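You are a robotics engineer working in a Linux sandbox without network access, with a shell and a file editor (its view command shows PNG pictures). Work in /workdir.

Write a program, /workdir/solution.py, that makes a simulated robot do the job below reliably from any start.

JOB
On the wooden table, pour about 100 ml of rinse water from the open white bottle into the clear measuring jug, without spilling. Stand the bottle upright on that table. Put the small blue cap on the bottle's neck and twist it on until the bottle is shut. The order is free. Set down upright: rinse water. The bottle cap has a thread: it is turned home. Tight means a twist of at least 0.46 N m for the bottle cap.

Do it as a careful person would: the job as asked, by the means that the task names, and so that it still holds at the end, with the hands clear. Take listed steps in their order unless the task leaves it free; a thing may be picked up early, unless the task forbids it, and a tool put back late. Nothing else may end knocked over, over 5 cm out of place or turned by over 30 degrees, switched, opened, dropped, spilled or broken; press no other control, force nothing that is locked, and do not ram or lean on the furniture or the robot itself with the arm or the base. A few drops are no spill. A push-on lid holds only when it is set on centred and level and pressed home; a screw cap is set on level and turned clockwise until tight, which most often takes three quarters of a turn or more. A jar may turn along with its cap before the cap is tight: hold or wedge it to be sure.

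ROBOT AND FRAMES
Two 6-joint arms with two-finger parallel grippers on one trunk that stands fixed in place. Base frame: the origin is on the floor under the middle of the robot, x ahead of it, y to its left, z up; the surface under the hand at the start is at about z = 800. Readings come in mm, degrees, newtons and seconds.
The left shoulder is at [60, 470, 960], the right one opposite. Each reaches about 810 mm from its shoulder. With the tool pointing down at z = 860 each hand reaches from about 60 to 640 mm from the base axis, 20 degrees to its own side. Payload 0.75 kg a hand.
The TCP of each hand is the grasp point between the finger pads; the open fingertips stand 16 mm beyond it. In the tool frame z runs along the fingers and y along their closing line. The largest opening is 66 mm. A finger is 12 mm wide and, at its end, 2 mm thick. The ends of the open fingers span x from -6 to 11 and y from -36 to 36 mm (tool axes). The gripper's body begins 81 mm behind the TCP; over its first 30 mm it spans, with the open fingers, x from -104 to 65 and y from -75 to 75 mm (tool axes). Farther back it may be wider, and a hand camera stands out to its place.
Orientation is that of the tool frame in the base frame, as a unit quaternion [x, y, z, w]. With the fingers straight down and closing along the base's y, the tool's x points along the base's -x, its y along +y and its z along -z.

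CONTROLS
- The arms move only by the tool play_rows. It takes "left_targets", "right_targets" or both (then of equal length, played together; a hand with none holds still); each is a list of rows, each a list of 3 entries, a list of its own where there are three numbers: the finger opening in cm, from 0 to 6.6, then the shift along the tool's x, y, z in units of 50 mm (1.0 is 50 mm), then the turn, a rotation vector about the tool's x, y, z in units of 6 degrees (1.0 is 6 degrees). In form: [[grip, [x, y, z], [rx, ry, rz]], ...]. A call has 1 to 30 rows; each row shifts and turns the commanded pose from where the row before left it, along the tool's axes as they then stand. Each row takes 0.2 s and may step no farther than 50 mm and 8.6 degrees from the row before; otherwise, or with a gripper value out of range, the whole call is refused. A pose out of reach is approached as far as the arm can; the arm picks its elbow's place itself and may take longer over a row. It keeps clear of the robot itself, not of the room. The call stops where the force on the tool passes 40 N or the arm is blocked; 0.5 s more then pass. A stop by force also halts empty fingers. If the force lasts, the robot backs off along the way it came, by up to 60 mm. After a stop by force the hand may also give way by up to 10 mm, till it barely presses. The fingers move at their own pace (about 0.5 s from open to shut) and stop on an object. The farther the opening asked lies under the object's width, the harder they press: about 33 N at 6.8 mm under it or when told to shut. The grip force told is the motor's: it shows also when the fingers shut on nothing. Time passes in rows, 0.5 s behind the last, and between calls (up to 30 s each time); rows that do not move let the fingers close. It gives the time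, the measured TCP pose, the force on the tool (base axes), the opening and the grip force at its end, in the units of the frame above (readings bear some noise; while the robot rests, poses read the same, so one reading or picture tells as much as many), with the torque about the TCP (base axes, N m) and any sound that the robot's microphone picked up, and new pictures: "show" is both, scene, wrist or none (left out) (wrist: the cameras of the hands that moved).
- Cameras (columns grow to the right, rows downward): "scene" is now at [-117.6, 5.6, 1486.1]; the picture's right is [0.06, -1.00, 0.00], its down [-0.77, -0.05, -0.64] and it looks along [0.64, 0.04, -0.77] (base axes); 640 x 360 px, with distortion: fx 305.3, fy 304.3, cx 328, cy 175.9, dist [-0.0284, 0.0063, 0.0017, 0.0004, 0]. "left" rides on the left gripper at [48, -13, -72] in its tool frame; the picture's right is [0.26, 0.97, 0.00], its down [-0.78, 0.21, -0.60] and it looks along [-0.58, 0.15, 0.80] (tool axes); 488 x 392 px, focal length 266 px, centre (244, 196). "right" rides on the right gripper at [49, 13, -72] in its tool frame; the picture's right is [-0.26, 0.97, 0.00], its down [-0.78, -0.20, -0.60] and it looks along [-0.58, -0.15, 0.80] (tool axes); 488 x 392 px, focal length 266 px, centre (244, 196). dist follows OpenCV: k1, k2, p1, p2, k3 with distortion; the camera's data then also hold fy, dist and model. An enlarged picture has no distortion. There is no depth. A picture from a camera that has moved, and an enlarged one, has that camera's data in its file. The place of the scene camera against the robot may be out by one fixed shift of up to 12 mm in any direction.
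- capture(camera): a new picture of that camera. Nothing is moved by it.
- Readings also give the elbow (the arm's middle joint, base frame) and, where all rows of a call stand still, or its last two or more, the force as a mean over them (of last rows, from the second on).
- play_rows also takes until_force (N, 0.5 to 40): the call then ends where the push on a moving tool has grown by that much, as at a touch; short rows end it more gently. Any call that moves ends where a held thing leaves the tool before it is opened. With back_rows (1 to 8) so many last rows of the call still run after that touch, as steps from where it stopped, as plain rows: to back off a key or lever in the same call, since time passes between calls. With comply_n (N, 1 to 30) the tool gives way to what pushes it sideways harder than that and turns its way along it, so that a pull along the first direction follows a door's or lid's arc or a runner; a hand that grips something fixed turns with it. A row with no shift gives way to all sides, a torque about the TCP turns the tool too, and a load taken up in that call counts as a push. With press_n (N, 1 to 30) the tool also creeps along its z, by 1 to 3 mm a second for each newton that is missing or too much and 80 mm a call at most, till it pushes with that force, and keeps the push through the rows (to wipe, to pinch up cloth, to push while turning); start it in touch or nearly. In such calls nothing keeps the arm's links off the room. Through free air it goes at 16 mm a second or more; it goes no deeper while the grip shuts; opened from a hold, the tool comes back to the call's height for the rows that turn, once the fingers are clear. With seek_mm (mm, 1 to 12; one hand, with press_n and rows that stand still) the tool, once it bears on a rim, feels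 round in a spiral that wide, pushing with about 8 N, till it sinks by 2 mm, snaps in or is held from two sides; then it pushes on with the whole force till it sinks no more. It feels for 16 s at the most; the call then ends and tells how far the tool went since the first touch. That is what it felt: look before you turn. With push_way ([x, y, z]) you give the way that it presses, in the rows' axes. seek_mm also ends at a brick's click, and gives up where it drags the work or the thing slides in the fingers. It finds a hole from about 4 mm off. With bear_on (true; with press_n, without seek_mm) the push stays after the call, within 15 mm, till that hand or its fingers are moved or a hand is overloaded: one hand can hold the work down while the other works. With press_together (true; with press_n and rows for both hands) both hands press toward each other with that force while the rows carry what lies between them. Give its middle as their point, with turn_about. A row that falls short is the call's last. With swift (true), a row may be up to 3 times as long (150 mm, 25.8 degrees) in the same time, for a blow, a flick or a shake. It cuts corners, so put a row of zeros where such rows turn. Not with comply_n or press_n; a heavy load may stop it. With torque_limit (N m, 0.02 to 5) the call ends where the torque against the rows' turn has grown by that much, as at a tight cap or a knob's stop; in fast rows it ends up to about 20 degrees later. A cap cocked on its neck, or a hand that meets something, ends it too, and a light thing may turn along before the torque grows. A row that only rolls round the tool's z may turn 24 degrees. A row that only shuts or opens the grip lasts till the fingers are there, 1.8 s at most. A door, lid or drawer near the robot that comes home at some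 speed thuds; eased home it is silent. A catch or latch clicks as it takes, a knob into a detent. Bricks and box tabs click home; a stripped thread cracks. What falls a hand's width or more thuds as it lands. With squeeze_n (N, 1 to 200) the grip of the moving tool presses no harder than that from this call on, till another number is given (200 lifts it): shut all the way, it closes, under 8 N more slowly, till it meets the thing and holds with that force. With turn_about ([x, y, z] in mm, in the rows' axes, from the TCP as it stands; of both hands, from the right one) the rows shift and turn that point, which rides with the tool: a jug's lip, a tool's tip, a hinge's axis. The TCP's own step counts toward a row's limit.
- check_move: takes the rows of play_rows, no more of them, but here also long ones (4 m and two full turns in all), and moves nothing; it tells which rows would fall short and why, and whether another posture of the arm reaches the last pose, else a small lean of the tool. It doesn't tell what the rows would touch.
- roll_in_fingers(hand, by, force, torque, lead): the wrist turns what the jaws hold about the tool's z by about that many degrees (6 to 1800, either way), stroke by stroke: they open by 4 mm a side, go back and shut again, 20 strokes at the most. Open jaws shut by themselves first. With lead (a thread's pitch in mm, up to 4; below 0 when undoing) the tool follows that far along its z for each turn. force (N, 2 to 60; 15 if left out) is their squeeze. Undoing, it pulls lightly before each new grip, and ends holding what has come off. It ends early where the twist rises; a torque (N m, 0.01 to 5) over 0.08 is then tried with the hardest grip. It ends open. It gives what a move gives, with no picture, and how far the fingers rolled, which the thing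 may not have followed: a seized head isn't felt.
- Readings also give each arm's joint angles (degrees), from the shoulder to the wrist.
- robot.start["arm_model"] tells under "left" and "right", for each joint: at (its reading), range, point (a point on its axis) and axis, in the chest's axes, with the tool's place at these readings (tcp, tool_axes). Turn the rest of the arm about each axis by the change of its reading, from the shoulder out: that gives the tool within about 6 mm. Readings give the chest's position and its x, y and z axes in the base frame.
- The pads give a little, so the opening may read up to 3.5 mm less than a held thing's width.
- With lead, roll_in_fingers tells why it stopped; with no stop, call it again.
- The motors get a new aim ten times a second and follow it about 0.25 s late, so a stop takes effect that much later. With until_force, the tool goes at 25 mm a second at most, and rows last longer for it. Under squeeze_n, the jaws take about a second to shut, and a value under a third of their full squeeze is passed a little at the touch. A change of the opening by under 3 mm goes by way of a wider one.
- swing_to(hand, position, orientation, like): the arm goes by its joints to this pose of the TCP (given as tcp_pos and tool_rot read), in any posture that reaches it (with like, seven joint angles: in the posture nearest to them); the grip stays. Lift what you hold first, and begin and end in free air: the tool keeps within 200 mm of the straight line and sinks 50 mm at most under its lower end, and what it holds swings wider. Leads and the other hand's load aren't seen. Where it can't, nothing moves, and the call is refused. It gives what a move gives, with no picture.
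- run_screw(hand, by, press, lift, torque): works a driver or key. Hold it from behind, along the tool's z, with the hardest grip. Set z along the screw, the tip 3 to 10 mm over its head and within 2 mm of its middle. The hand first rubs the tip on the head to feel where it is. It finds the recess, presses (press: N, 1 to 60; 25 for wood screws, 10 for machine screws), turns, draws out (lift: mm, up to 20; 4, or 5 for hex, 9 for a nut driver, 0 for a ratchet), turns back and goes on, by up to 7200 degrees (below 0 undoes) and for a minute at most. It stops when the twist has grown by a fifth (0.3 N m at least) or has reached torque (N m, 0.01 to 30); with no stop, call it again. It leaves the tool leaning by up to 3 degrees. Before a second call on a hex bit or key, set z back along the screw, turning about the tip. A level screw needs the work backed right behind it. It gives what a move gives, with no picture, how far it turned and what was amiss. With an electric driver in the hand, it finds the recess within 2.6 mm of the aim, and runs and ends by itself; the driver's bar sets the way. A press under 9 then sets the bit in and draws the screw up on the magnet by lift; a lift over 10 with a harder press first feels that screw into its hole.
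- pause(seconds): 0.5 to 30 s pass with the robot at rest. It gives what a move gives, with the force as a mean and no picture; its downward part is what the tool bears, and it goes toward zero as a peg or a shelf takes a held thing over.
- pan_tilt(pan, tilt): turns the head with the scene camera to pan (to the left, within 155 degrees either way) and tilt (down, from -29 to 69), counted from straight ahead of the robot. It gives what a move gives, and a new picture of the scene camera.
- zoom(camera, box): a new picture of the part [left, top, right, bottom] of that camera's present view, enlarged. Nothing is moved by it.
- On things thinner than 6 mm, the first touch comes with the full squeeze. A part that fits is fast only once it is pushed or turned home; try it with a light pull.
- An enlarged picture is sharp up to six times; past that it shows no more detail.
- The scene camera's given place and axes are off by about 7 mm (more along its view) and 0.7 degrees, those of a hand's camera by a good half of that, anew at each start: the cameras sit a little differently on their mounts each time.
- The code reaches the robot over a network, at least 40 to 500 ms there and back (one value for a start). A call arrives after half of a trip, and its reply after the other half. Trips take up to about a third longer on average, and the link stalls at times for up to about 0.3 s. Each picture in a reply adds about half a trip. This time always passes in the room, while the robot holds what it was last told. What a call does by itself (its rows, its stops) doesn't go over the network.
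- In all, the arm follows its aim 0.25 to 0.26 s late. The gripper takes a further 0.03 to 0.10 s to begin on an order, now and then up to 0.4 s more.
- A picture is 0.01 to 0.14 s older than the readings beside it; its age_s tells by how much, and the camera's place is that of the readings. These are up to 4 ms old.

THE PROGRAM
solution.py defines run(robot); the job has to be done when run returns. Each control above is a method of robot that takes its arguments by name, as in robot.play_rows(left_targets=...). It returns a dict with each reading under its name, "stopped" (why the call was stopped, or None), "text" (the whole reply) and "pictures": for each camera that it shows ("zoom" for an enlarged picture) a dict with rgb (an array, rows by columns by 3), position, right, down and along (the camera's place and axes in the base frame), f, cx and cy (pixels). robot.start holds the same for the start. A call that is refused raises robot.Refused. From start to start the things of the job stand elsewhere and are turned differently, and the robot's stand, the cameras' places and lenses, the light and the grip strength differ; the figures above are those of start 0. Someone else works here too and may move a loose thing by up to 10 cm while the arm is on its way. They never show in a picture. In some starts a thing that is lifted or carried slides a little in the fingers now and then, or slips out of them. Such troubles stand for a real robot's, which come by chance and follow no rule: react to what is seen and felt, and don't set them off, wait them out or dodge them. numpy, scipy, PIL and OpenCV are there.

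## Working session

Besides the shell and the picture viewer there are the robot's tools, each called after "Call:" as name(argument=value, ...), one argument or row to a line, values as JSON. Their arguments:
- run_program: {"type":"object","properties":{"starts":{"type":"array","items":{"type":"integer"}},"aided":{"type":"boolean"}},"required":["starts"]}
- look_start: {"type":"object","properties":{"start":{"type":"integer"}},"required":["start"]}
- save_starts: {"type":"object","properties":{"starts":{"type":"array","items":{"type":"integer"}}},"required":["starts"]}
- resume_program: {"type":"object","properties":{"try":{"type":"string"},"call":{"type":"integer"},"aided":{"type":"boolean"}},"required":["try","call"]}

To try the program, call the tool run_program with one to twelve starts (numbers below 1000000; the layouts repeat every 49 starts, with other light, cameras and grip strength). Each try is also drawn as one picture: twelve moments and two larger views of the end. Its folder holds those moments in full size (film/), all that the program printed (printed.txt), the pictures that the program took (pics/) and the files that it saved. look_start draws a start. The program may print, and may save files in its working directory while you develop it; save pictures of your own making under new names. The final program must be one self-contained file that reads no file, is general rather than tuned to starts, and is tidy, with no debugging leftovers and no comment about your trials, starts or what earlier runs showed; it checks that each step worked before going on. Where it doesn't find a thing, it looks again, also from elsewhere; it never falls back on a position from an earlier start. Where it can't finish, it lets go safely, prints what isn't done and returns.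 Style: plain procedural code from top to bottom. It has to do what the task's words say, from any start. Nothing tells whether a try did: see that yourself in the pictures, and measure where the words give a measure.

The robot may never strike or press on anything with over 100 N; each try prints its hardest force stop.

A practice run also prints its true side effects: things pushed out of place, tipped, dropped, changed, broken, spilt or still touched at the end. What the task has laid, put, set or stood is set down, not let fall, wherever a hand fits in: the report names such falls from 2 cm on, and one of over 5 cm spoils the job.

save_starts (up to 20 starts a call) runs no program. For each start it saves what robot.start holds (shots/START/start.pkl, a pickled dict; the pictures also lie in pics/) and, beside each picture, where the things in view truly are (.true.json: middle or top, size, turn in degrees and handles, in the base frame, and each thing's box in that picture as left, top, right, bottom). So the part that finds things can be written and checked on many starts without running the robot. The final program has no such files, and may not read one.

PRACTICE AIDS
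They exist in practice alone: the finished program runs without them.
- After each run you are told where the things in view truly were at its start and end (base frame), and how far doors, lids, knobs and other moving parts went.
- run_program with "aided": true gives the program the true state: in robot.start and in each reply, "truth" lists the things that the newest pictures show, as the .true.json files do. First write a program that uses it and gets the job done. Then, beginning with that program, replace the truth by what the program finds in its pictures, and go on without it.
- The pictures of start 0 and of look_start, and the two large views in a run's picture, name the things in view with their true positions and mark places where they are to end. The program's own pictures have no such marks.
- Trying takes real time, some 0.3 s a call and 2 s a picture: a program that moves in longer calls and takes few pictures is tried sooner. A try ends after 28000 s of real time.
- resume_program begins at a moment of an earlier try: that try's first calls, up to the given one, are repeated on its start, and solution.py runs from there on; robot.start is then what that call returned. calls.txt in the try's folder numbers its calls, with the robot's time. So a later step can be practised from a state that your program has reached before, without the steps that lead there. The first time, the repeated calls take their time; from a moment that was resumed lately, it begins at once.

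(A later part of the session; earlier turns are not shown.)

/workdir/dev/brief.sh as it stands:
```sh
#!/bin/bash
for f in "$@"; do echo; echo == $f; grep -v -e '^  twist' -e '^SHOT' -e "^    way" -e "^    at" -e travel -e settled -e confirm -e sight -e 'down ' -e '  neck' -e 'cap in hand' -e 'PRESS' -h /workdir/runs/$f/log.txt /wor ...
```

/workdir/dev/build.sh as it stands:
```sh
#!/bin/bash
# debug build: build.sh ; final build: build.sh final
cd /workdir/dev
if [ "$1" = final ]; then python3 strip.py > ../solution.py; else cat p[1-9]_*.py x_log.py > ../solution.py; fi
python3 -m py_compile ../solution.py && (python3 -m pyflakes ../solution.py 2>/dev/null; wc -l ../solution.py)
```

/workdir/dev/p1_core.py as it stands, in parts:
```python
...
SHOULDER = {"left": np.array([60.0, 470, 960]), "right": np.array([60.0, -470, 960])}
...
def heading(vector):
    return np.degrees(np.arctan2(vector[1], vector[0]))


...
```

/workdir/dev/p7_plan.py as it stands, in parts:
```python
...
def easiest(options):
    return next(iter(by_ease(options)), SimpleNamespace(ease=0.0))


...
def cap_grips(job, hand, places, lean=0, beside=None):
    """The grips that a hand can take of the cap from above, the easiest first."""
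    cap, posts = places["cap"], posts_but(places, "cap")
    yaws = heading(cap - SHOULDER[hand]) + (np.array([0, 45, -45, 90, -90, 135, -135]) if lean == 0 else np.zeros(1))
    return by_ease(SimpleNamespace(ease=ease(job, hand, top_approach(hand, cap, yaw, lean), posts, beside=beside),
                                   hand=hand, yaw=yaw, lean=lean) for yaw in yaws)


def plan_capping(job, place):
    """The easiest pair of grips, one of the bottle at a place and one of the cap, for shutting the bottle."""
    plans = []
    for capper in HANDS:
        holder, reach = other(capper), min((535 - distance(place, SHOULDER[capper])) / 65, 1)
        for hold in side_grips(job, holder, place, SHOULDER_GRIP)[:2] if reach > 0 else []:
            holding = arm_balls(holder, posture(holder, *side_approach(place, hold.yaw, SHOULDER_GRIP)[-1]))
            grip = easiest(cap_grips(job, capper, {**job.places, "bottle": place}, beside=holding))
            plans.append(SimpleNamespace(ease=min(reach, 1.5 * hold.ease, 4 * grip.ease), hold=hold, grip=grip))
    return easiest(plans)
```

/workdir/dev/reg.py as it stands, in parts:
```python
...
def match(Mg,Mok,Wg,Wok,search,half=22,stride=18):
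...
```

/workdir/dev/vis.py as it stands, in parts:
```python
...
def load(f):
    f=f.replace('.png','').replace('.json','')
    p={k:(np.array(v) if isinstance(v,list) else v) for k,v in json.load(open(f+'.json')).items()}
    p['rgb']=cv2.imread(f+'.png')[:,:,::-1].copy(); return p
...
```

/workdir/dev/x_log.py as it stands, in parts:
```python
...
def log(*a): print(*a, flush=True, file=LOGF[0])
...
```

```bash
cd /workdir; cat > dev/moved.py <<'E'
import sys,glob,json,re,numpy as np
for run in sys.argv[1:]:
  for d in sorted(glob.glob(f'runs/{run}_start*')):
    s=int(d.split('start')[1]); T={}
    for f in glob.glob(f'shots/{s%49}/pics/*.true.json'):
        j=json.load(open(f))
        for t in (j if isinstance(j,list) else j.get('things',j.get('truth'))):
            if 'middle' in t: T[t['name']]=t
    try: L=open(d+'/log.txt').read().split('\n')
    except: L=open(d+'/printed.txt').read().split('\n')
    out=[]
    for key,name in (('bottle','rinse water bottle'),('jug','measuring jug'),('cap','bottle cap')):
        P=[]
        for l in L:
            m=re.match(r'  confirm %s \w+ ([\d.]+) \[(.*)\]'%key,l)
            if m and float(m[1])>0.6: P.append(np.array(m[2].split(),float)[:2])
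        if P and name in T:
            out.append('%s %3.0f'%(key,np.linalg.norm(P[0]-np.array(T[name]['middle'][:2]))))
        if P and key!='bottle': out.append('(range %3.0f)'%np.linalg.norm(np.ptp(np.array(P),axis=0)))
    print(d,*out,'drops',sum('DROPPED' in l for l in L))
E
python3 dev/moved.py 046 047 055
```

```text
runs/046_start10 (range   6) (range   0) drops 0
runs/046_start11 (range   6) (range   5) drops 0
runs/046_start13 (range   5) (range   1) drops 0
runs/046_start14 (range   2) (range   0) drops 0
runs/046_start15 (range   1) (range   0) drops 0
runs/046_start16 (range   1) (range   1) drops 0
runs/046_start17 (range   4) (range   0) drops 0
runs/046_start20 (range   1) (range  36) drops 0
runs/046_start4 (range   7) (range   0) drops 1
runs/046_start6 (range   1) (range   1) drops 0
runs/046_start8 (range   1) (range   3) drops 0
runs/046_start9 (range   1) (range   4) drops 0
runs/047_start21 (range   2) (range   1) drops 1
runs/047_start22 (range   0) (range   0) drops 0
runs/047_start23 (range   1) (range   2) drops 0
runs/047_start25 (range   3) (range   5) drops 0
runs/047_start26 (range   1) (range   2) drops 0
runs/047_start27 (range   2) (range   0) drops 0
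runs/047_start28 (range   5) (range   0) drops 0
runs/047_start29 (range   1) (range   2) drops 0
runs/047_start30 (range   2) (range   0) drops 0
runs/047_start31 (range   5) (range   0) drops 0
runs/047_start32 (range   6) (range   0) drops 0
runs/047_start33 (range   3) (range   3) drops 0
runs/055_start30 (range   3) (range   0) drops 2
runs/055_start35 (range   2) (range   0) drops 0
runs/055_start37 (range   1) (range   0) drops 0
runs/055_start38 (range   3) (range   4) drops 0
runs/055_start39 (range   1) (range   2) drops 1
runs/055_start40 (range   9) (range   0) drops 0
runs/055_start41 (range   1) (range   1) drops 0
runs/055_start42 (range   1) (range   3) drops 0
runs/055_start43 (range   4) (range   0) drops 0
runs/055_start45 (range   8) (range   1) drops 2
runs/055_start47 (range   1) (range   0) drops 0
runs/055_start48 (range   6) (range  43) drops 0
```

```bash
cd /workdir; head -c 900 shots/30/pics/000_scene.true.json; echo; dev/brief.sh 055_start45 055_start39 055_start47 055_start48; echo; grep -h 'confirm cap' runs/055_start48/log.txt runs/046_start20/*.txt
```

```text
{"time_s": 0.0, "things": [{"name": "rinse water bottle", "centre": [581.0, 148.0, 894.0], "size": [72.0, 72.0, 188.0], "yaw": -32.0, "tilt": 0, "foot_top_z": [800.0, 988.0], "box": [326, 164, 347, 212]}, {"name": "measuring jug", "centre": [685.0, -135.0, 872.0], "size": [173.0, 120.0, 145.0], "yaw": -124.0, "tilt": 0, "foot_top_z": [800.0, 945.0], "handles": [[640.0, -202.0, 880.0]], "box": [393, 160, 438, 206]}, {"name": "ring stand", "top": [1000.0, 100.0, 800.0], "size": [840.0, 1240.0], "yaw": -90.0}, {"name": "bottle cap", "centre": [570.0, 230.0, 808.0], "size": [38.0, 38.0, 16.0], "yaw": -90.0, "tilt": 0, "foot_top_z": [800.0, 816.0], "box": [310, 197, 319, 207]}]}

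== 055_start45

calibrated 0.2 [ 0.3 0.97 0.47 0.18 -5.88 -1.8 ] [-0.74 0.18 -0.48 4.32 -0.97 0.21] [-1.03 0.11 0.11 0.16 2.31 0.94]
CHECKPOINT calibrated call 56 clock 134.5 cpu 25 wall 153
move 0.0 (ease=0.69, hand='left', grip=(ease=0.76, place=([657.91, 113.50 , 800. ]), yaw=-10.80), end=(ease=0.99, place=([500., 0., 800.]), yaw=-6.88))
gripped left 30.4 33.1 162.5 [0.3|30.4] c0d [1.0|30.4] c1 [1.9|30.4] c1 [1.7|30.4] c2 [1.8|30.4]
pour plan (ease=0.98, hand='right', grip=(ease=1.0, place=([505.60, 0.86, 800. ]), yaw=16.57), end=(place=([462.70, -64.95 , 800. ]), yaw=19.15, sense=-1, watcher='left', , ease=0.98)) 192.1
gripped right 30.8 33.0 210.0 [-1.0|30.8] c0 [0.7|30.2]
STOPPED right stopped in row 6 (right hand): the held thing left the tool; the commanded pose is now the 215.0 [-0.6, -0.6, -1.6] [ 59.4 38.4 83.6 -121.6 49. -47.1]
DROPPED 215.0
pour plan (ease=0.98, hand='right', grip=(ease=1.0, place=([514.43, -4.16, 800. ]), yaw=15.70), end=(place=([462.70, -64.95 , 800. ]), yaw=19.15, sense=-1, watcher='left', , ease=0.98)) 229.2
gripped right 30.5 32.9 250.6 [0.2|30.5] c0 [0.5|30.4] c0 [0.5|30.4]
STOPPED right stopped in row 7 (right hand): the held thing left the tool; the commanded pose is now the 256.6 [-8.7, -13.6, 1.9] [ 58.9 29.4 98.3 -127.9 52.2 -37.9]
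DROPPED 256.6
pour plan (ease=0.98, hand='right', grip=(ease=1.0, place=([514.18, -3.54, 800. ]), yaw=15.76), end=(place=([462.70, -64.95 , 800. ]), yaw=19.15, sense=-1, watcher='left', , ease=0.98)) 271.8
gripped right 30.3 33.4 291.7 [-0.0|30.3] c0 [0.7|30.3] c0 [0.7|30.3] c1 [0.7|30.3] [0.8|30.2] SW SW [1.9|29.9]
 tilted 81.5 81.46 [-12.1 33.3 233.9] 29.9 29.9 321.0 L=22.3 L=22.8 [2.0|29.9]
 tilted 85.26 85.41 [-14.6 32.3 236.2] 29.9 29.9 334.5 L=84.2 L=84.3 [2.0|29.9]
 tilted 86.02 86.4 [-10.6 31.7 239.6] 29.9 29.9 348.5 L=108.1 L=108.2
 draw back 1.0 -1.0 SW SW
stand (ease=0.79, hand='right', grip=(ease=1.0, place=([462.70, -64.95 , 800. ]), yaw=19.15), end=(ease=0.82, place=([380., 120., 800.]), yaw=41.52)) c0 [1.7|29.9] c1 [9.5|28.7]
CHECKPOINT poured call 231 clock 391.0 cpu 41 wall 844
move 0.0 (ease=0.92, hand='left', grip=(ease=1.0, place=([441.15, -8.88, 800. ]), yaw=-101.48), end=(ease=0.93, place=([380., 120., 800.]), yaw=-97.56))
gripped left 29.9 33.1 421.0 [0.2|29.9] c0 [0.3|29.9] c0 [0.3|29.9] c1 [8.1|28.5]
move 0.0 (ease=0.93, hand='left', grip=(ease=1.0, place=([414.00, 55.25, 800. ]), yaw=-109.51), end=(ease=0.93, place=([380., 120., 800.]), yaw=-107.56))
gripped left 30.7 33.1 463.2 [0.0|30.7] c0 [0.2|30.7] c0 [0.2|30.7] c1 [0.2|30.7]
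cap plan (ease=0.91, hold=(ease=0.85, place=([382.36, 120.38, 800. ]), yaw=31.36), grip=(ease=0.81, hand='left', yaw=-32.79, lean=0)) 487.1
holding right 56.1 8.3 -0.5
holding right 56.2 7.5 -0.4 512.1
cap gripped 36.2 526.2
seated? [-0.2 -0.4 -9.4] [0.5 0.6] 555.6
CHECKPOINT seated call 351 clock 555.6 cpu 55 wall 1022
twisted 0.79 267.0
final 0.96 [-1.6 -0.5 -2. ] [ 1.7 -9.5]
Done: about 108 ml are poured, the bottle stands upright and its cap is tight.
cpu 56 wall 1085 calls 390
== 055_start39

calibrated 0.23 [ 0.02 0.14 -0.02 -5.87 -8.17 16.07] [ 0.69 0.31 -0.25 0.7 -4.49 1.13] [-2.51 0.12 -0.5 4.04 1.47 1.17]
CHECKPOINT calibrated call 57 clock 130.6 cpu 25 wall 149
pour plan (ease=0.75, hand='right', grip=(ease=1.0, place=([420.33, -30.39 , 800. ]), yaw=-9.34), end=(place=([ 497.64, -122.28, 800. ]), yaw=-14.19, sense=-1, watcher='left', , ease=0.76)) 130.6
gripped right 29.9 32.7 151.0 [-0.4|29.9] c0 [-0.3|29.9]
STOPPED right stopped in row 3 (right hand): the held thing left the tool; the commanded pose is now the 155.3 [-0.8, -3.5, 1.2] [ 73.5 40.2 80. -99.4 80.8 -60.1]
DROPPED 155.3
pour plan (ease=0.75, hand='right', grip=(ease=1.0, place=([419.21, -33.35, 800. ]), yaw=-9.44), end=(place=([ 497.64, -122.28, 800. ]), yaw=-14.19, sense=-1, watcher='left', , ease=0.76)) 167.6
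gripped right 30.5 33.0 185.7 [-0.5|30.5] c0 [-0.5|30.5] c0 [-0.4|30.5] c1 [-0.5|30.5] c2 [-0.4|30.5] [-0.4|30.5] SW SW [0.3|30.4]
 tilted 81.5 81.81 [ 8.6 37.8 240.2] 30.4 30.4 214.3 L=40.6 L=41.5 [0.4|30.4]
 tilted 85.39 85.71 [ 8.5 36.4 242. ] 30.4 30.4 227.1 L=104.4 L=104.2
 draw back 1.0 1.0 SW SW
stand (ease=0.80, hand='right', grip=(ease=1.0, place=([ 497.64, -122.28, 800. ]), yaw=-14.19), end=(ease=0.84, place=([340., 80., 800.]), yaw=13.01)) c0 [0.5|30.3] c1 [0.5|30.3] c2 [4.8|29.4] c3 [12.3|28.4]
CHECKPOINT poured call 162 clock 269.0 cpu 41 wall 651
cap plan (ease=0.79, hold=(ease=1.0, place=([343.99, 78.91, 800. ]), yaw=22.64), grip=(ease=1.0, hand='left', yaw=-35.12, lean=0)) 276.8
holding right 51.8 9.0 0.7
holding right 51.3 8.0 1.3 299.0
cap gripped 36.2 317.0
seated? [ 0. -0.4 -7.7] [-0.5 -0.2] 339.8
CHECKPOINT seated call 216 clock 339.8 cpu 46 wall 757
twisted 0.96 277.0
final 0.68 [-1. -0.1 -1.6] [ 1.2 -5.2]
Done: about 104 ml are poured, the bottle stands upright and its cap is tight.
cpu 46 wall 826 calls 257
== 055_start47

calibrated 0.17 [ 0.34 -0.52 0.04 -5.7 4.62 18.45] [-0.92 -0.15 0.06 2.63 -0.52 -1.18] [ 0.41 0.17 -0.08 -1.45 -0.53 1.12]
CHECKPOINT calibrated call 56 clock 139.4 cpu 24 wall 158
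pour plan (ease=0.93, hand='right', grip=(ease=0.90, place=([544.52 , -73.66, 800. ]), yaw=89.28), end=(place=([ 507.09, -177.10, 800. ]), yaw=86.48, sense=1, watcher='left', , ease=0.98)) 139.4
gripped right 29.6 32.6 164.6 [0.6|29.6] c0 [0.7|29.6] c0 [0.8|29.6] c1 [0.8|29.6] c2 [0.8|29.6] [0.8|29.6] SW SW [1.3|30.0]
 tilted 81.5 81.44 [ 35.5 -1.4 241. ] 30.0 30.0 192.6 L=45.2 L=45.3 [1.3|29.8]
 tilted 84.73 84.75 [ 34.5 -1.6 242.9] 29.8 29.8 206.6 L=97.3 L=97.6
 draw back 1.0 1.0 SW SW
stand (ease=0.0) c0 [1.7|29.7] c1 [1.7|29.7]
CHECKPOINT poured call 130 clock 244.8 cpu 35 wall 601
move 0.0 (ease=0.58, hand='right', grip=(ease=1.0, place=([ 505.38, -174.78, 800. ]), yaw=103.53), end=(ease=0.58, place=([500., -40., 800.]), yaw=104.34))
gripped right 30.1 32.8 274.7 [-1.1|30.1] c0 [-0.9|30.1] c0 [-1.0|30.1] c1 [-1.0|30.1] c2 [-1.0|30.1]
move 0.0 (ease=0.75, hand='left', grip=(ease=0.82, place=([502.34, -38.94 , 800. ]), yaw=-29.00), end=(ease=0.84, place=([340., 80., 800.]), yaw=-24.32))
gripped left 30.1 32.8 325.3 [-0.2|30.1] c0 [0.2|30.1] c0 [0.4|30.1] c1 [0.5|30.1] c2 [0.5|30.1] c3 [0.5|30.1]
cap plan (ease=0.81, hold=(ease=1.0, place=([342.70, 79.42, 800. ]), yaw=22.77), grip=(ease=0.76, hand='left', yaw=6.23, lean=0)) 358.0
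holding right 53.7 8.2 0.6
holding right 53.3 7.5 0.7 389.4
cap gripped 36.1 408.1
seated? [-0.4 0.2 -8.3] [-0.8 0. ] 430.5
CHECKPOINT seated call 249 clock 430.5 cpu 62 wall 854
twisted 0.81 272.0
final 0.68 [-0.9 -0. -1.1] [ 0.8 -4.1]
Done: about 97 ml are poured, the bottle stands upright and its cap is tight.
cpu 62 wall 918 calls 289
== 055_start48

calibrated 0.17 [-0.04 0.9 0.6 -0.22 4.49 10.48] [ 1.01 0.24 -0.39 -1.58 -2.29 -1.06] [-1.72 -0.19 -0.05 3.18 0.39 4.64]
CHECKPOINT calibrated call 55 clock 150.1 cpu 26 wall 167
fetch (ease=0.87, hand='left', yaw=-29.54, lean=15) [540. 200. 845.]
cap gripped 36.6 177.8
move 0.19 (ease=0.66, hand='left', grip=(ease=0.82, place=([590.90, 24.20, 800. ]), yaw=-70.02), end=(ease=0.94, place=([460., 40., 800.]), yaw=-67.07))
gripped left 29.5 32.4 223.2 [1.1|29.5] c0d [1.9|29.5] c1 [2.6|29.5] c1 [2.4|29.5] c2 [2.5|29.5]
pour plan (ease=0.88, hand='right', grip=(ease=0.81, place=([464.81, 34.92 , 800. ]), yaw=71.27), end=(place=([447.74, -76.87, 800. ]), yaw=72.56, sense=-1, watcher='left', , ease=0.98)) 257.7
gripped right 30.1 33.5 277.0 [0.1|30.1] c0 [0.8|30.1] c0 [0.8|30.1] c1 [0.8|30.1] c2 [0.8|30.1] [0.7|30.1] SW SW [1.1|30.1]
 tilted 81.5 81.76 [-36.1 10.3 240.8] 30.1 30.1 316.4 L=51.5 L=50.9 [1.4|29.9]
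 tilted 84.64 84.51 [-35.6 10.5 239.5] 29.9 29.9 333.9 L=101.6 L=101.9
 draw back 1.0 1.0 SW SW
stand (ease=0.35, hand='right', grip=(ease=1.0, place=([447.74, -76.87, 800. ]), yaw=72.56), end=(ease=0.35, place=([420., 120., 800.]), yaw=68.60)) c0 [1.6|29.8] c1 [1.6|29.8] c2d [1.6|29.8]
CHECKPOINT poured call 190 clock 380.8 cpu 41 wall 771
cap plan (ease=0.46, hold=(ease=0.76, place=([426.00, 121.94, 800. ]), yaw=38.27), grip=(ease=0.79, hand='left', yaw=60.68, lean=0)) 388.9
holding right 53.6 7.1 0.4
holding right 53.0 6.6 0.6 417.5
cap gripped 36.0 441.6
seated? [ 0.5 0.3 -8.2] [0.7 0.1] 473.2
CHECKPOINT seated call 247 clock 473.2 cpu 46 wall 882
twisted 0.82 262.0
final 0.63 [-0.6 -0.2 -1.8] [ 0.9 -5.7]
Done: about 102 ml are poured, the bottle stands upright and its cap is tight.
cpu 47 wall 954 calls 285
  confirm cap scene 0.96 [577.8 176.5 800. ]
  confirm cap scene 0.94 [577.8 176.4 800. ]
  confirm cap scene 0.97 [541.8 199.7 800. ]
  confirm cap scene 0.97 [541.8 199.7 800. ]
  confirm cap scene 0.98 [541.8 199.7 800. ]
  confirm cap scene 0.73 [541.8 199.5 800. ]
  confirm cap scene 0.7 [541.9 199.4 800. ]
  confirm cap scene 0.71 [541.8 199.5 800. ]
  confirm cap scene 0.9 [574.6 182.7 800. ]
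  confirm cap scene 0.93 [574.6 182.7 800. ]
  confirm cap scene 0.89 [542.1 198.9 800. ]
  confirm cap scene 0.92 [542.1 199.  800. ]
  confirm cap scene 0.9 [542.1 198.9 800. ]
  confirm cap scene 0.63 [542.1 198.7 800. ]
  confirm cap scene 0.68 [542.3 198.4 800. ]
  confirm cap scene 0.64 [542.2 198.7 800. ]
```

```bash
cd /workdir; sed -i "s/'middle'/'centre'/g" dev/moved.py; python3 dev/moved.py 040 046 047 054 055; for r in runs/0{40,46,47,54,55}_start*; do f=$r/log.txt; [ -f $f ] || f=$r/printed.txt; echo $r $(grep -c DROPPED $f) $(grep 'in hand' $f | grep -v 'cap in' | sed -E 's/.*slide ([-0-9.]+).*/\1/' | awk 'BEGIN{p=0}{d=$1-p; if(d>2.6) printf "%.0f ", d; p=$1}') "| cap z:" $(grep 'cap in hand' $f | sed -E 's/.*hand [0-9.]+ \[ *([-0-9.]+) +([-0-9.]+) +([-0-9.]+) *\].*/\3/' | tr '\n' ' '); done
```

```text
runs/040_start0 bottle   4 jug  19 (range   6) cap   4 (range   0) drops 1
runs/040_start1 bottle   5 jug   8 (range   3) cap   4 (range   1) drops 0
runs/040_start18 bottle   1 jug  15 (range   8) (range  36) drops 0
runs/040_start2 bottle  12 jug   9 (range   1) (range   0) drops 0
runs/040_start34 bottle   5 jug  12 (range  11) cap   4 (range   0) drops 1
runs/040_start7 bottle   5 jug  11 (range   5) (range   0) drops 0
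runs/046_start10 bottle  13 jug  26 (range   6) (range   0) drops 0
runs/046_start11 bottle   8 jug  16 (range   6) (range   5) drops 0
runs/046_start13 bottle   5 jug  11 (range   5) cap   7 (range   1) drops 0
runs/046_start14 bottle   3 jug  11 (range   2) cap   2 (range   0) drops 0
runs/046_start15 bottle   4 jug  15 (range   1) cap   4 (range   0) drops 0
runs/046_start16 bottle   3 jug  15 (range   1) cap   3 (range   1) drops 0
runs/046_start17 bottle   6 jug  13 (range   4) cap   9 (range   0) drops 0
runs/046_start20 bottle   5 jug  17 (range   1) (range  36) drops 0
runs/046_start4 bottle   3 jug  18 (range   7) cap   6 (range   0) drops 1
runs/046_start6 bottle   4 jug  18 (range   1) cap   4 (range   1) drops 0
runs/046_start8 bottle   2 jug  12 (range   1) cap   1 (range   3) drops 0
runs/046_start9 bottle   7 jug  11 (range   1) cap   7 (range   4) drops 0
runs/047_start21 bottle   4 jug  15 (range   2) cap   3 (range   1) drops 1
runs/047_start22 bottle   4 jug  12 (range   0) cap   3 (range   0) drops 0
runs/047_start23 bottle   4 jug  18 (range   1) cap   5 (range   2) drops 0
runs/047_start25 bottle   4 jug  16 (range   3) cap   3 (range   5) drops 0
runs/047_start26 bottle   5 jug  13 (range   1) cap   5 (range   2) drops 0
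runs/047_start27 bottle   5 jug  19 (range   2) (range   0) drops 0
runs/047_start28 bottle   6 jug   8 (range   5) cap   7 (range   0) drops 0
runs/047_start29 bottle   5 jug  20 (range   1) (range   2) drops 0
runs/047_start30 bottle   4 jug   7 (range   2) cap   3 (range   0) drops 0
runs/047_start31 bottle   6 jug  20 (range   5) cap   7 (range   0) drops 0
runs/047_start32 bottle   2 jug  17 (range   6) cap   2 (range   0) drops 0
runs/047_start33 bottle   5 jug  14 (range   3) cap   8 (range   3) drops 0
runs/054_start30 bottle   4 jug   9 (range   9) cap   4 (range   0) drops 1
runs/054_start35 bottle   6 jug  11 (range   2) (range   0) drops 0
runs/054_start37 bottle   4 jug  17 (range   1) cap   4 (range   0) drops 0
runs/054_start38 drops 0
runs/054_start39 bottle   9 jug  16 (range   0) (range   0) drops 0
runs/054_start40 bottle   6 jug  16 (range   6) cap   4 (range   0) drops 0
runs/054_start41 bottle   5 jug  18 (range   0) cap   5 (range   0) drops 0
runs/054_start42 bottle   7 jug  12 (range   1) cap   6 (range   0) drops 0
runs/054_start43 bottle   2 jug  13 (range   0) (range   0) drops 0
runs/054_start45 bottle  12 jug  20 (range   0) cap   9 (range   0) drops 0
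runs/054_start47 bottle   3 jug  15 (range   0) cap   2 (range   0) drops 0
runs/054_start48 bottle   7 jug  17 (range   2) (range  43) drops 0
runs/055_start30 bottle   5 jug   8 (range   3) cap   5 (range   0) drops 2
runs/055_start35 bottle   6 jug  11 (range   2) (range   0) drops 0
runs/055_start37 bottle   3 jug  16 (range   1) cap   3 (range   0) drops 0
runs/055_start38 bottle  10 jug   5 (range   3) (range   4) drops 0
runs/055_start39 bottle   9 jug  14 (range   1) (range   2) drops 1
runs/055_start40 bottle   6 jug  17 (range   9) cap   5 (range   0) drops 0
runs/055_start41 bottle   6 jug  17 (range   1) cap   6 (range   1) drops 0
runs/055_start42 bottle   6 jug  13 (range   1) cap   5 (range   3) drops 0
runs/055_start43 bottle   3 jug  13 (range   4) (range   0) drops 0
runs/055_start45 bottle  11 jug  19 (range   8) cap   9 (range   1) drops 2
runs/055_start47 bottle   4 jug  17 (range   1) cap   3 (range   0) drops 0
runs/055_start48 bottle   8 jug  19 (range   6) (range  43) drops 0
runs/040_start0 1 16 7 9 19 5 | cap z: 18.1 18.2 18.2 18.3 18.3 17.7 17.1
runs/040_start1 0 | cap z: 18.6 18.1 18.4 18.6 18.6 18.3 17.5
runs/040_start18 0 3 | cap z: 19.6 19.4 20.5 20.7 21.5 20.8 20.5 20.7
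runs/040_start2 0 6 | cap z: 18.8 18.3 18.6 18.6 18.6 18.5 18.4
runs/040_start34 1 5 6 6 | cap z: 18.7 19.2 19.2 19.4 19.4 18.5 18.
runs/040_start7 0 | cap z: 18.4 16.8 18. 18.1 18. 17.2 15.1
runs/046_start10 0 9 | cap z: 18.3 18. 18.1 18.1 18.1 17.9 17.5
runs/046_start11 0 | cap z: 19.4 19. 19.1 19.2 19.2 19.2 18.5
runs/046_start13 0 6 | cap z: 19.1 18.7 18.9 18.9 18.9 18.8 18.1
runs/046_start14 0 8 | cap z: 19.9 19.8 19.7 20.1 20. 19.3 18.8
runs/046_start15 0 | cap z: 19.3 19.3 19.2 19.5 19.5 19. 18.3
runs/046_start16 0 8 4 | cap z: 18.9 18.2 18.4 18.5 18.4 18.1 17.
runs/046_start17 0 | cap z: 19.1 18.9 19. 19.2 19.2 19. 18.8
runs/046_start20 0 4 | cap z: 19.4 18.7 17.6 18.3 18.5 18.4 17.8 17.8
runs/046_start4 1 3 8 | cap z: 17.2 16.8 17.1 17.3 17.3 16.9 16.3
runs/046_start6 0 | cap z: 18.4 18. 18.2 18.3 18.3 18.2 18.2
runs/046_start8 0 4 | cap z: 20.2 18.9 20.3 20.2 20.3 19.6 19.9
runs/046_start9 0 | cap z: 17.9 17.3 17.7 17.7 17.6 17.4 17.1
runs/047_start21 1 9 4 3 6 | cap z: 20.6 23.2 23.2 23.3 23.3 23.1 22.7
runs/047_start22 0 | cap z: 16.9 16. 16.4 16.5 16.5 15.6 15.4
runs/047_start23 0 | cap z: 18.6 18. 18.4 18.4 18.5 18. 16.2
runs/047_start25 0 | cap z: 19.1 18.7 18.6 19.1 19.1 19. 18.3
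runs/047_start26 0 | cap z: 18.4 17.8 18.3 18.3 18.4 17.9 17.9
runs/047_start27 0 | cap z: 19.1 18.5 18.8 18.9 18.9 18.4 18.
runs/047_start28 0 | cap z: 18.6 18.1 18.1 18.4 18.4 18.1 17.
runs/047_start29 0 | cap z: 17.4 17.3 17.2 18.8 18.8 18.7 19.
runs/047_start30 0 12 | cap z:
runs/047_start31 0 3 | cap z: 19. 18.9 18.8 18.7 18.7 18.1 17.7
runs/047_start32 0 | cap z: 17.5 17.6 17.9 18. 18. 16.8 16.3
runs/047_start33 0 | cap z: 18.1 17.5 17.4 17.9 18. 18.1 17.7
runs/054_start30 1 3 7 4 3 14 7 4 7 5 | cap z:
runs/054_start35 0 | cap z:
runs/054_start37 0 | cap z:
runs/054_start38 0 | cap z:
runs/054_start39 0 | cap z:
runs/054_start40 0 | cap z:
runs/054_start41 0 | cap z:
runs/054_start42 0 | cap z:
runs/054_start43 0 | cap z:
runs/054_start45 0 6 | cap z:
runs/054_start47 0 | cap z:
runs/054_start48 0 4 8 | cap z: 17.3
runs/055_start30 2 6 4 | cap z: 18.4
runs/055_start35 0 | cap z: 18.1 17.7 17.8 17.9 17.9 17.4
runs/055_start37 0 | cap z: 19. 19.1 19. 19.2 19.2 18.5
runs/055_start38 0 | cap z: 19.1 18. 17.9 18.3 18.3 17.8
runs/055_start39 1 4 8 | cap z: 20. 19.5 19.5 19.8 19.8 19.2
runs/055_start40 0 | cap z: 19.2 18.6 18.6 18.9 18.9 18.2
runs/055_start41 0 | cap z: 19.6 18.2 19.3 19.6 19.5 19.2
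runs/055_start42 0 | cap z: 20.4 20. 20.1 20.4 20.4 19.9
runs/055_start43 0 | cap z: 18.1 18.1 17.6 18.1 18.1 18.1
runs/055_start45 2 8 8 | cap z: 18. 16.9 17.8 17.9 17.9 17.5
runs/055_start47 0 | cap z: 19.3 19.2 19.5 19.5 19.4 18.6
runs/055_start48 0 | cap z: 19.9 19.4 18. 19.2 19.5 19.4 18.9
```

```bash
cd /workdir/dev; python3 - <<'E'
def sub(f,a,b):
    s=open(f).read(); assert s.count(a)==1,(f,a,s.count(a)); open(f,'w').write(s.replace(a,b))
sub('p7_plan.py',"""    yaws = heading(cap - SHOULDER[hand]) + (np.array([0, 45, -45, 90, -90, 135, -135]) if lean == 0 else np.zeros(1))
""","""    yaws = heading(cap - SHOULDER[hand]) + (np.arange(150, -151, -50) if lean == 0 else np.zeros(1))
""")
sub('p7_plan.py',"""            grip = easiest(cap_grips(job, capper, {**job.places, "bottle": place}, beside=holding))
""","""            grips = cap_grips(job, capper, {**job.places, "bottle": place}, beside=holding)
            # A wrist that is turned back before the grip makes the cap's way through the air short.
            grip = max(grips, key=lambda grip: (min(grip.ease, 0.4), grip.yaw), default=easiest([]))
""")
E
./build.sh; sed -n 1,60p mock.py
```

```text
1802 ../solution.py
"""Kinematic dry run: exact arms, perception by truth, random disturbances."""
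from v import *
import t9, v, io, contextlib
G=v.__dict__
class World:
    def __init__(s,n,trouble):
        s.rng=np.random.default_rng(n); j=t9.mkjob(n); s.table=j.table; s.trouble=trouble
        s.pose={k:[p.copy()+(Z*188 if k=='bottle' else 0),np.eye(3)] for k,p in j.places.items()}
        s.start=pickle.load(open(f'/workdir/shots/{n}/start.pkl','rb'))
        s.q={h:read_joints(s.start,h) for h in HANDS}; s.aim={h:read_pose(s.start,h) for h in HANDS}
        s.open={h:66. for h in HANDS}; s.held={h:None for h in HANDS}; s.t=0; s.ml=0; s.turned=0; s.calls=0; s.notes=[]; s.moved=False; s.mingap=(99,''); s.Refused=OverflowError
    def reply(s):
        r=dict(clock=s.t,stopped=None,text='')
        for h in HANDS:
            p,R=forward(h,s.q[h]); r[h+'_tcp_pos']=p; r[h+'_tool_rot']=Rotation.from_matrix(R).as_quat(); r[h+'_joint angles']=np.insert(s.q[h],2,0); r[h+'_opening']=s.open[h]; r[h+'_grasp_force']=0
            r[h+'_ft_torque']=-R[:,2]*max(0,s.turned-240)*0.031; r[h+'_contact_force']=np.zeros(3)
        s.calls+=1
        return r
    def play_rows(s,left_targets=None,right_targets=None,**k):
        for h,rows in (('left',left_targets),('right',right_targets)):
            if rows is None: continue
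            assert 1<=len(rows)<=30
            for g,d,w in rows:
                d=np.array(d)*50; w=np.array(w)*6; assert np.linalg.norm(d)<=50 and np.linalg.norm(w)<=8.6 and 0<=g<=6.6
                p,R=s.aim[h]; s.aim[h]=p+R@d,R@turn(w); p,R=s.aim[h]; p=p.copy(); s.t+=.2
                q=posture(h,p,R)
                if q is None: s.notes.append('unreachable '+h); continue
                p,R=forward(h,np.clip(s.q[h],q-STICKING*1.1,q+STICKING*1.1))
                if s.held[h]:
                    name,lp,lR=s.held[h]; z=(p+R@lp)[2]
                    floor=988 if name=='bottle' else (978 if distance(p+R@lp,s.pose['bottle'][0])<4 else 800)
                    if z<floor: p[2]+=floor-z
                q=posture(h,p,R)
                if q is None: s.notes.append('unreachable '+h); continue
                if np.any(q<JOINT_RANGE[:,0]) or np.any(q>JOINT_RANGE[:,1]): s.notes.append('limit %s %s'%(h,q.round()))
                if np.abs(q-s.q[h]).max()>40: s.notes.append('jump %s %s'%(h,(q-s.q[h]).round()))
                s.q[h]=q
                if g*10<s.open[h]-1 and not s.held[h]:
                    s.open[h]=g*10
                    for name,(op,oR) in s.pose.items():
                        l=R.T@(op-p)
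                        if name=='bottle' and distance(op,p)<5 and 0<op[2]-p[2]<50: s.open[h]=30.3 if op[2]-p[2]<25 else 56; s.held[h]=[name,l,R.T@oR]
                        if name=='cap' and distance(op,p)<12 and 5<p[2]-op[2]<28: s.open[h]=36.2; s.held[h]=[name,l,R.T@oR]
                elif g*10>s.open[h]:
                    s.open[h]=g*10; s.held[h]=None
                if s.held[h] and s.open[h]<50:
                    name,lp,lR=s.held[h]
                    high=(p+R@lp)[2]>(1000 if name=='bottle' else 820) and not(name=='cap' and distance(p,s.pose['bottle'][0])<30 and p[2]<1010)
                    if high and s.trouble==2 and s.rng.random()<.01: s.held[h][1]=lp=lp-lR[:,2]*s.rng.uniform(5,10); s.notes.append('slide '+name)
                    s.pose[name]=[p+R@lp,R@lR]
                    if high and s.trouble==3 and not s.moved and s.rng.random()<.03 and (R@lR)[2,2]>.99:
                        s.moved=True; s.held[h]=None; s.open[h]=0; s.pose[name][0][2]=988 if name=='bottle' else 800; s.notes.append('drop '+name)
                    if name=='cap' and abs(s.pose[name][0][2]-978)<1: s.turned+=w[2]
                    if name=='bottle': 
                        tilt=np.degrees(np.arccos(min(1,s.pose[name][1][2,2]))); s.ml=max(s.ml,(tilt-78.3)*19)
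                if s.trouble==1 and not s.moved:
                    name=['bottle','jug','cap'][s.seed%3]
                    if np.linalg.norm(p-s.pose[name][0])<(170 if name!='jug' else 300) and not any(x and x[0]==name for x in s.held.values()):
                        for _ in range(100):
                            new=s.pose[name][0]+toward(s.rng.uniform(0,360))*s.rng.uniform(40,100)
```

```bash
cd /workdir/dev; (time python3 mock.py 0 $(seq 0 2 48) > /tmp/m0.txt 2>&1) 2>&1 | grep real & python3 mock.py 0 $(seq 1 2 47) > /tmp/m1.txt 2>&1; wait; cat /tmp/m0.txt /tmp/m1.txt | cut -c1-200
```

```text
real	2m41.254s
0 Done: about 99 ml are poured, the bottle stands upright and  | t 201 calls 99 cpu 7 gap 19 jug grips 1 1 []
2 Done: about 100 ml are poured, the bottle stands upright and | t 198 calls 99 cpu 3 gap 19 jug grips 1 1 []
4 Done: about 99 ml are poured, the bottle stands upright and  | t 194 calls 97 cpu 6 gap 20 jug grips 1 1 []
6 Done: about 100 ml are poured, the bottle stands upright and | t 206 calls 101 cpu 5 gap 19 jug grips 1 1 []
8 Done: about 100 ml are poured, the bottle stands upright and | t 208 calls 102 cpu 4 gap 19 jug grips 1 1 []
10 Done: about 100 ml are poured, the bottle stands upright and | t 200 calls 100 cpu 6 gap 19 jug grips 1 1 []
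12 Done: about 100 ml are poured, the bottle stands upright and | t 238 calls 114 cpu 19 gap 19 jug grips 2 1 []
14 Done: about 99 ml are poured, the bottle stands upright and  | t 202 calls 100 cpu 8 gap 20 jug grips 1 1 []
16 Done: about 99 ml are poured, the bottle stands upright and  | t 206 calls 101 cpu 7 gap 20 jug grips 1 1 []
18 Done: about 100 ml are poured, the bottle stands upright and | t 231 calls 113 cpu 4 gap 19 jug grips 1 2 []
20 Done: about 100 ml are poured, the bottle stands upright and | t 226 calls 112 cpu 3 gap 19 jug grips 1 2 []
22 Done: about 99 ml are poured, the bottle stands upright and  | t 201 calls 100 cpu 4 gap 20 jug grips 1 1 []
24 Done: about 100 ml are poured, the bottle stands upright and | t 250 calls 119 cpu 10 gap 19 jug grips 2 1 []
26 Done: about 100 ml are poured, the bottle stands upright and | t 199 calls 99 cpu 3 gap 19 jug grips 1 1 []
28 Done: about 99 ml are poured, the bottle stands upright and  | t 244 calls 116 cpu 8 gap 20 jug grips 2 1 []
30 Done: about 99 ml are poured, the bottle stands upright and  | t 234 calls 113 cpu 6 gap 20 jug grips 2 1 []
32 Done: about 100 ml are poured, the bottle stands upright and | t 243 calls 115 cpu 7 gap 19 jug grips 2 1 []
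34 Done: about 99 ml are poured, the bottle stands upright and  | t 199 calls 100 cpu 5 gap 20 jug grips 1 1 []
36 Done: about 99 ml are poured, the bottle stands upright and  | t 201 calls 99 cpu 8 gap 21 jug grips 1 1 []
38 Done: about 100 ml are poured, the bottle stands upright and | t 201 calls 100 cpu 5 gap 19 jug grips 1 1 []
40 Done: about 100 ml are poured, the bottle stands upright and | t 205 calls 101 cpu 4 gap 19 jug grips 1 1 []
42 Done: about 100 ml are poured, the bottle stands upright and | t 248 calls 117 cpu 8 gap 19 jug grips 2 1 []
44 Done: about 100 ml are poured, the bottle stands upright and | t 201 calls 100 cpu 4 gap 19 jug grips 1 1 []
46 Done: about 99 ml are poured, the bottle stands upright and  | t 201 calls 101 cpu 4 gap 20 jug grips 1 1 []
48 Done: about 99 ml are poured, the bottle stands upright and  | t 263 calls 126 cpu 8 gap 20 jug grips 2 2 []
1 Done: about 99 ml are poured, the bottle stands upright and  | t 205 calls 100 cpu 8 gap 21 jug grips 1 1 []
3 Done: about 100 ml are poured, the bottle stands upright and | t 202 calls 101 cpu 5 gap 19 jug grips 1 1 []
5 Done: about 100 ml are poured, the bottle stands upright and | t 193 calls 99 cpu 4 gap 17 jug grips 1 1 []
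7 Done: about 99 ml are poured, the bottle stands upright and  | t 229 calls 111 cpu 8 gap 20 jug grips 2 1 []
9 Done: about 100 ml are poured, the bottle stands upright and | t 203 calls 100 cpu 4 gap 19 jug grips 1 1 []
11 Done: about 100 ml are poured, the bottle stands upright and | t 210 calls 103 cpu 6 gap 19 jug grips 1 1 []
13 Done: about 100 ml are poured, the bottle stands upright and | t 198 calls 99 cpu 6 gap 19 jug grips 1 1 []
15 Done: about 99 ml are poured, the bottle stands upright and  | t 197 calls 100 cpu 4 gap 20 jug grips 1 1 []
17 Done: about 100 ml are poured, the bottle stands upright and | t 200 calls 100 cpu 4 gap 19 jug grips 1 1 []
19 Done: about 100 ml are poured, the bottle stands upright and | t 207 calls 102 cpu 6 gap 19 jug grips 1 1 []
21 Done: about 100 ml are poured, the bottle stands upright and | t 240 calls 114 cpu 7 gap 19 jug grips 2 1 []
23 Done: about 99 ml are poured, the bottle stands upright and  | t 234 calls 112 cpu 8 gap 20 jug grips 2 1 []
25 Done: about 99 ml are poured, the bottle stands upright and  | t 197 calls 100 cpu 4 gap 20 jug grips 1 1 []
27 Done: about 99 ml are poured, the bottle stands upright and  | t 197 calls 98 cpu 7 gap 20 jug grips 1 1 []
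29 Done: about 100 ml are poured, the bottle stands upright and | t 233 calls 114 cpu 5 gap 19 jug grips 1 2 []
31 Done: about 99 ml are poured, the bottle stands upright and  | t 203 calls 100 cpu 6 gap 20 jug grips 1 1 []
33 Done: about 99 ml are poured, the bottle stands upright and  | t 199 calls 99 cpu 5 gap 20 jug grips 1 1 []
35 Done: about 100 ml are poured, the bottle stands upright and | t 201 calls 101 cpu 5 gap 19 jug grips 1 1 []
37 Done: about 100 ml are poured, the bottle stands upright and | t 208 calls 102 cpu 5 gap 19 jug grips 1 1 []
39 Done: about 100 ml are poured, the bottle stands upright and | t 199 calls 100 cpu 8 gap 19 jug grips 1 1 []
41 Done: about 99 ml are poured, the bottle stands upright and  | t 204 calls 100 cpu 5 gap 21 jug grips 1 1 []
43 Done: about 99 ml are poured, the bottle stands upright and  | t 197 calls 99 cpu 5 gap 20 jug grips 1 1 []
45 Done: about 100 ml are poured, the bottle stands upright and | t 247 calls 117 cpu 9 gap 19 jug grips 2 1 []
47 Done: about 100 ml are poured, the bottle stands upright and | t 268 calls 127 cpu 17 gap 13 jug grips 3 1 []
```

Call:
run_program(
  starts=[49,50,51,52,53,54,55,56,57,58,59,60],
)

```text
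start 49: the program ran to its end; ended at 647 s after 402 calls; force stops 0; side effects: none; picture: runs/056_start49/film.png
truly, at the start (base frame, mm): rinse water bottle middle [464.0, 37.0, 894.0], turned -25.0 degrees; measuring jug middle [719.0, -169.0, 872.0], turned -81.0 degrees; ring stand top [850.0, 50.0, 800.0], turned -90.0 degrees; bottle cap middle [420.0, 180.0, 808.0], turned -90.0 degrees
truly, at the end (base frame, mm): rinse water bottle middle [343.0, 86.0, 894.0], turned -36.0 degrees; measuring jug middle [719.0, -169.0, 872.0], turned -81.0 degrees; ring stand top [850.0, 50.0, 800.0], turned -90.0 degrees; bottle cap middle [343.0, 86.0, 984.0], turned 48.0 degrees
Done: about 94 ml are poured, the bottle stands upright and its cap is tight.
cpu 70 wall 1087 calls 402

start 50: the program ran to its end; ended at 540 s after 282 calls; force stops 0; side effects: none; picture: runs/056_start50/film.png
truly, at the start (base frame, mm): rinse water bottle middle [568.0, 61.0, 894.0], turned 11.0 degrees; measuring jug middle [705.0, -197.0, 872.0], turned 45.0 degrees; ring stand top [900.0, 50.0, 800.0], turned -90.0 degrees; bottle cap middle [470.0, 180.0, 808.0], turned -90.0 degrees
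truly, at the end (base frame, mm): rinse water bottle middle [380.0, 120.0, 894.0], turned 15.0 degrees; measuring jug middle [705.0, -197.0, 872.0], turned 45.0 degrees; ring stand top [900.0, 50.0, 800.0], turned -90.0 degrees; bottle cap middle [380.0, 120.0, 984.0], turned 49.0 degrees
Done: about 102 ml are poured, the bottle stands upright and its cap is tight.
cpu 44 wall 1012 calls 282

start 51: the program ran to its end; ended at 370 s after 226 calls; force stops 0; side effects: none; picture: runs/056_start51/film.png
truly, at the start (base frame, mm): rinse water bottle middle [347.0, 49.0, 894.0], turned 135.0 degrees; measuring jug middle [423.0, -133.0, 872.0], turned 52.0 degrees; ring stand top [950.0, 150.0, 800.0], turned -90.0 degrees
truly, at the end (base frame, mm): rinse water bottle middle [371.0, 121.0, 894.0], turned 170.0 degrees; measuring jug middle [423.0, -133.0, 872.0], turned 52.0 degrees; ring stand top [950.0, 150.0, 800.0], turned -90.0 degrees; bottle cap middle [371.0, 121.0, 984.0], turned 3.0 degrees
Done: about 98 ml are poured, the bottle stands upright and its cap is tight.
cpu 40 wall 817 calls 226

start 52: the program ran to its end; ended at 448 s after 245 calls; force stops 0; side effects: none; picture: runs/056_start52/film.png
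truly, at the start (base frame, mm): rinse water bottle middle [418.0, -10.0, 894.0], turned 25.0 degrees; measuring jug middle [433.0, -254.0, 872.0], turned 154.0 degrees; ring stand top [900.0, 50.0, 800.0], turned -90.0 degrees; bottle cap middle [470.0, 180.0, 808.0], turned -90.0 degrees
truly, at the end (base frame, mm): rinse water bottle middle [338.0, 84.0, 894.0], turned 48.0 degrees; measuring jug middle [433.0, -254.0, 872.0], turned 154.0 degrees; ring stand top [900.0, 50.0, 800.0], turned -90.0 degrees; bottle cap middle [338.0, 84.0, 984.0], turned 0.0 degrees
Done: about 100 ml are poured, the bottle stands upright and its cap is tight.
cpu 41 wall 895 calls 245

start 53: the program ran to its end; ended at 440 s after 234 calls; force stops 0; side effects: none; picture: runs/056_start53/film.png
truly, at the start (base frame, mm): rinse water bottle middle [457.0, -31.0, 894.0], turned -143.0 degrees; measuring jug middle [626.0, -122.0, 872.0], turned -66.0 degrees; ring stand top [850.0, 50.0, 800.0], turned -90.0 degrees; bottle cap middle [420.0, 180.0, 808.0], turned -90.0 degrees
truly, at the end (base frame, mm): rinse water bottle middle [347.0, 89.0, 894.0], turned -126.0 degrees; measuring jug middle [626.0, -122.0, 872.0], turned -66.0 degrees; ring stand top [850.0, 50.0, 800.0], turned -90.0 degrees; bottle cap middle [347.0, 89.0, 984.0], turned 105.0 degrees
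Done: about 108 ml are poured, the bottle stands upright and its cap is tight.
cpu 39 wall 971 calls 234

start 54: the program ran to its end; ended at 464 s after 249 calls; force stops 0; side effects: none; picture: runs/056_start54/film.png
truly, at the start (base frame, mm): rinse water bottle middle [285.0, 194.0, 894.0], turned -157.0 degrees; measuring jug middle [344.0, -47.0, 872.0], turned 59.0 degrees; ring stand top [900.0, 100.0, 800.0], turned -90.0 degrees; bottle cap middle [470.0, 230.0, 808.0], turned -90.0 degrees
truly, at the end (base frame, mm): rinse water bottle middle [339.0, 156.0, 894.0], turned -157.0 degrees; measuring jug middle [344.0, -47.0, 872.0], turned 59.0 degrees; ring stand top [900.0, 100.0, 800.0], turned -90.0 degrees; bottle cap middle [339.0, 156.0, 984.0], turned 5.0 degrees
Done: about 99 ml are poured, the bottle stands upright and its cap is tight.
cpu 42 wall 924 calls 249

start 55: the program ran to its end; ended at 461 s after 246 calls; force stops 0; side effects: none; picture: runs/056_start55/film.png
truly, at the start (base frame, mm): rinse water bottle middle [614.0, -35.0, 894.0], turned 1.0 degrees; measuring jug middle [531.0, -244.0, 872.0], turned -158.0 degrees; ring stand top [950.0, 50.0, 800.0], turned -90.0 degrees; bottle cap middle [520.0, 180.0, 808.0], turned -90.0 degrees
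truly, at the end (base frame, mm): rinse water bottle middle [392.0, 125.0, 894.0], turned 34.0 degrees; measuring jug middle [531.0, -244.0, 872.0], turned -158.0 degrees; ring stand top [950.0, 50.0, 800.0], turned -90.0 degrees; bottle cap middle [392.0, 125.0, 984.0], turned 3.0 degrees
Done: about 102 ml are poured, the bottle stands upright and its cap is tight.
cpu 40 wall 881 calls 246

start 56: the program ran to its end; ended at 428 s after 265 calls; force stops 0; side effects: none; picture: runs/056_start56/film.png
truly, at the start (base frame, mm): rinse water bottle middle [581.0, 84.0, 894.0], turned -117.0 degrees; measuring jug middle [610.0, -126.0, 872.0], turned -81.0 degrees; ring stand top [1000.0, 100.0, 800.0], turned -90.0 degrees; bottle cap middle [570.0, 230.0, 808.0], turned -90.0 degrees
truly, at the end (base frame, mm): rinse water bottle middle [431.0, 130.0, 894.0], turned -124.0 degrees; measuring jug middle [610.0, -126.0, 872.0], turned -81.0 degrees; ring stand top [1000.0, 100.0, 800.0], turned -90.0 degrees; bottle cap middle [431.0, 130.0, 984.0], turned -4.0 degrees
Done: about 107 ml are poured, the bottle stands upright and its cap is tight.
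cpu 46 wall 828 calls 265

start 57: the program ran to its end; ended at 626 s after 355 calls; force stops 0; side effects: none; picture: runs/056_start57/film.png
truly, at the start (base frame, mm): rinse water bottle middle [481.0, -25.0, 894.0], turned -162.0 degrees; measuring jug middle [511.0, -248.0, 872.0], turned -121.0 degrees; ring stand top [950.0, 50.0, 800.0], turned -90.0 degrees
truly, at the end (base frame, mm): rinse water bottle middle [389.0, 121.0, 894.0], turned -117.0 degrees; measuring jug middle [511.0, -248.0, 872.0], turned -121.0 degrees; ring stand top [950.0, 50.0, 800.0], turned -90.0 degrees; bottle cap middle [389.0, 121.0, 984.0], turned 2.0 degrees
Done: about 110 ml are poured, the bottle stands upright and its cap is tight.
cpu 47 wall 1037 calls 355

start 58: the program ran to its end; ended at 385 s after 234 calls; force stops 0; side effects: none; picture: runs/056_start58/film.png
truly, at the start (base frame, mm): rinse water bottle middle [454.0, 57.0, 894.0], turned -112.0 degrees; measuring jug middle [452.0, -138.0, 872.0], turned -15.0 degrees; ring stand top [900.0, 50.0, 800.0], turned -90.0 degrees; bottle cap middle [470.0, 180.0, 808.0], turned -90.0 degrees
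truly, at the end (base frame, mm): rinse water bottle middle [341.0, 82.0, 894.0], turned -101.0 degrees; measuring jug middle [452.0, -138.0, 872.0], turned -15.0 degrees; ring stand top [900.0, 50.0, 800.0], turned -90.0 degrees; bottle cap middle [341.0, 82.0, 984.0], turned 4.0 degrees
Done: about 101 ml are poured, the bottle stands upright and its cap is tight.
cpu 36 wall 799 calls 234

start 59: the program ran to its end; ended at 401 s after 238 calls; force stops 0; side effects: none; picture: runs/056_start59/film.png
truly, at the start (base frame, mm): rinse water bottle middle [489.0, -91.0, 894.0], turned 55.0 degrees; measuring jug middle [504.0, -303.0, 872.0], turned -88.0 degrees; ring stand top [900.0, 50.0, 800.0], turned -90.0 degrees; bottle cap middle [470.0, 180.0, 808.0], turned -90.0 degrees
truly, at the end (base frame, mm): rinse water bottle middle [332.0, 79.0, 894.0], turned 77.0 degrees; measuring jug middle [504.0, -303.0, 872.0], turned -88.0 degrees; ring stand top [900.0, 50.0, 800.0], turned -90.0 degrees; bottle cap middle [332.0, 79.0, 984.0], turned 1.0 degrees
Done: about 109 ml are poured, the bottle stands upright and its cap is tight.
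cpu 40 wall 809 calls 238

start 60: the program ran to its end; ended at 473 s after 257 calls; force stops 0; side effects: none; picture: runs/056_start60/film.png
truly, at the start (base frame, mm): rinse water bottle middle [544.0, 67.0, 894.0], turned -163.0 degrees; measuring jug middle [621.0, -202.0, 872.0], turned -16.0 degrees; ring stand top [950.0, 50.0, 800.0], turned -90.0 degrees; bottle cap middle [520.0, 180.0, 808.0], turned -90.0 degrees
truly, at the end (base frame, mm): rinse water bottle middle [384.0, 127.0, 894.0], turned -146.0 degrees; measuring jug middle [621.0, -202.0, 872.0], turned -16.0 degrees; ring stand top [950.0, 50.0, 800.0], turned -90.0 degrees; bottle cap middle [384.0, 127.0, 984.0], turned -2.0 degrees
Done: about 109 ml are poured, the bottle stands upright and its cap is tight.
cpu 40 wall 931 calls 257
```

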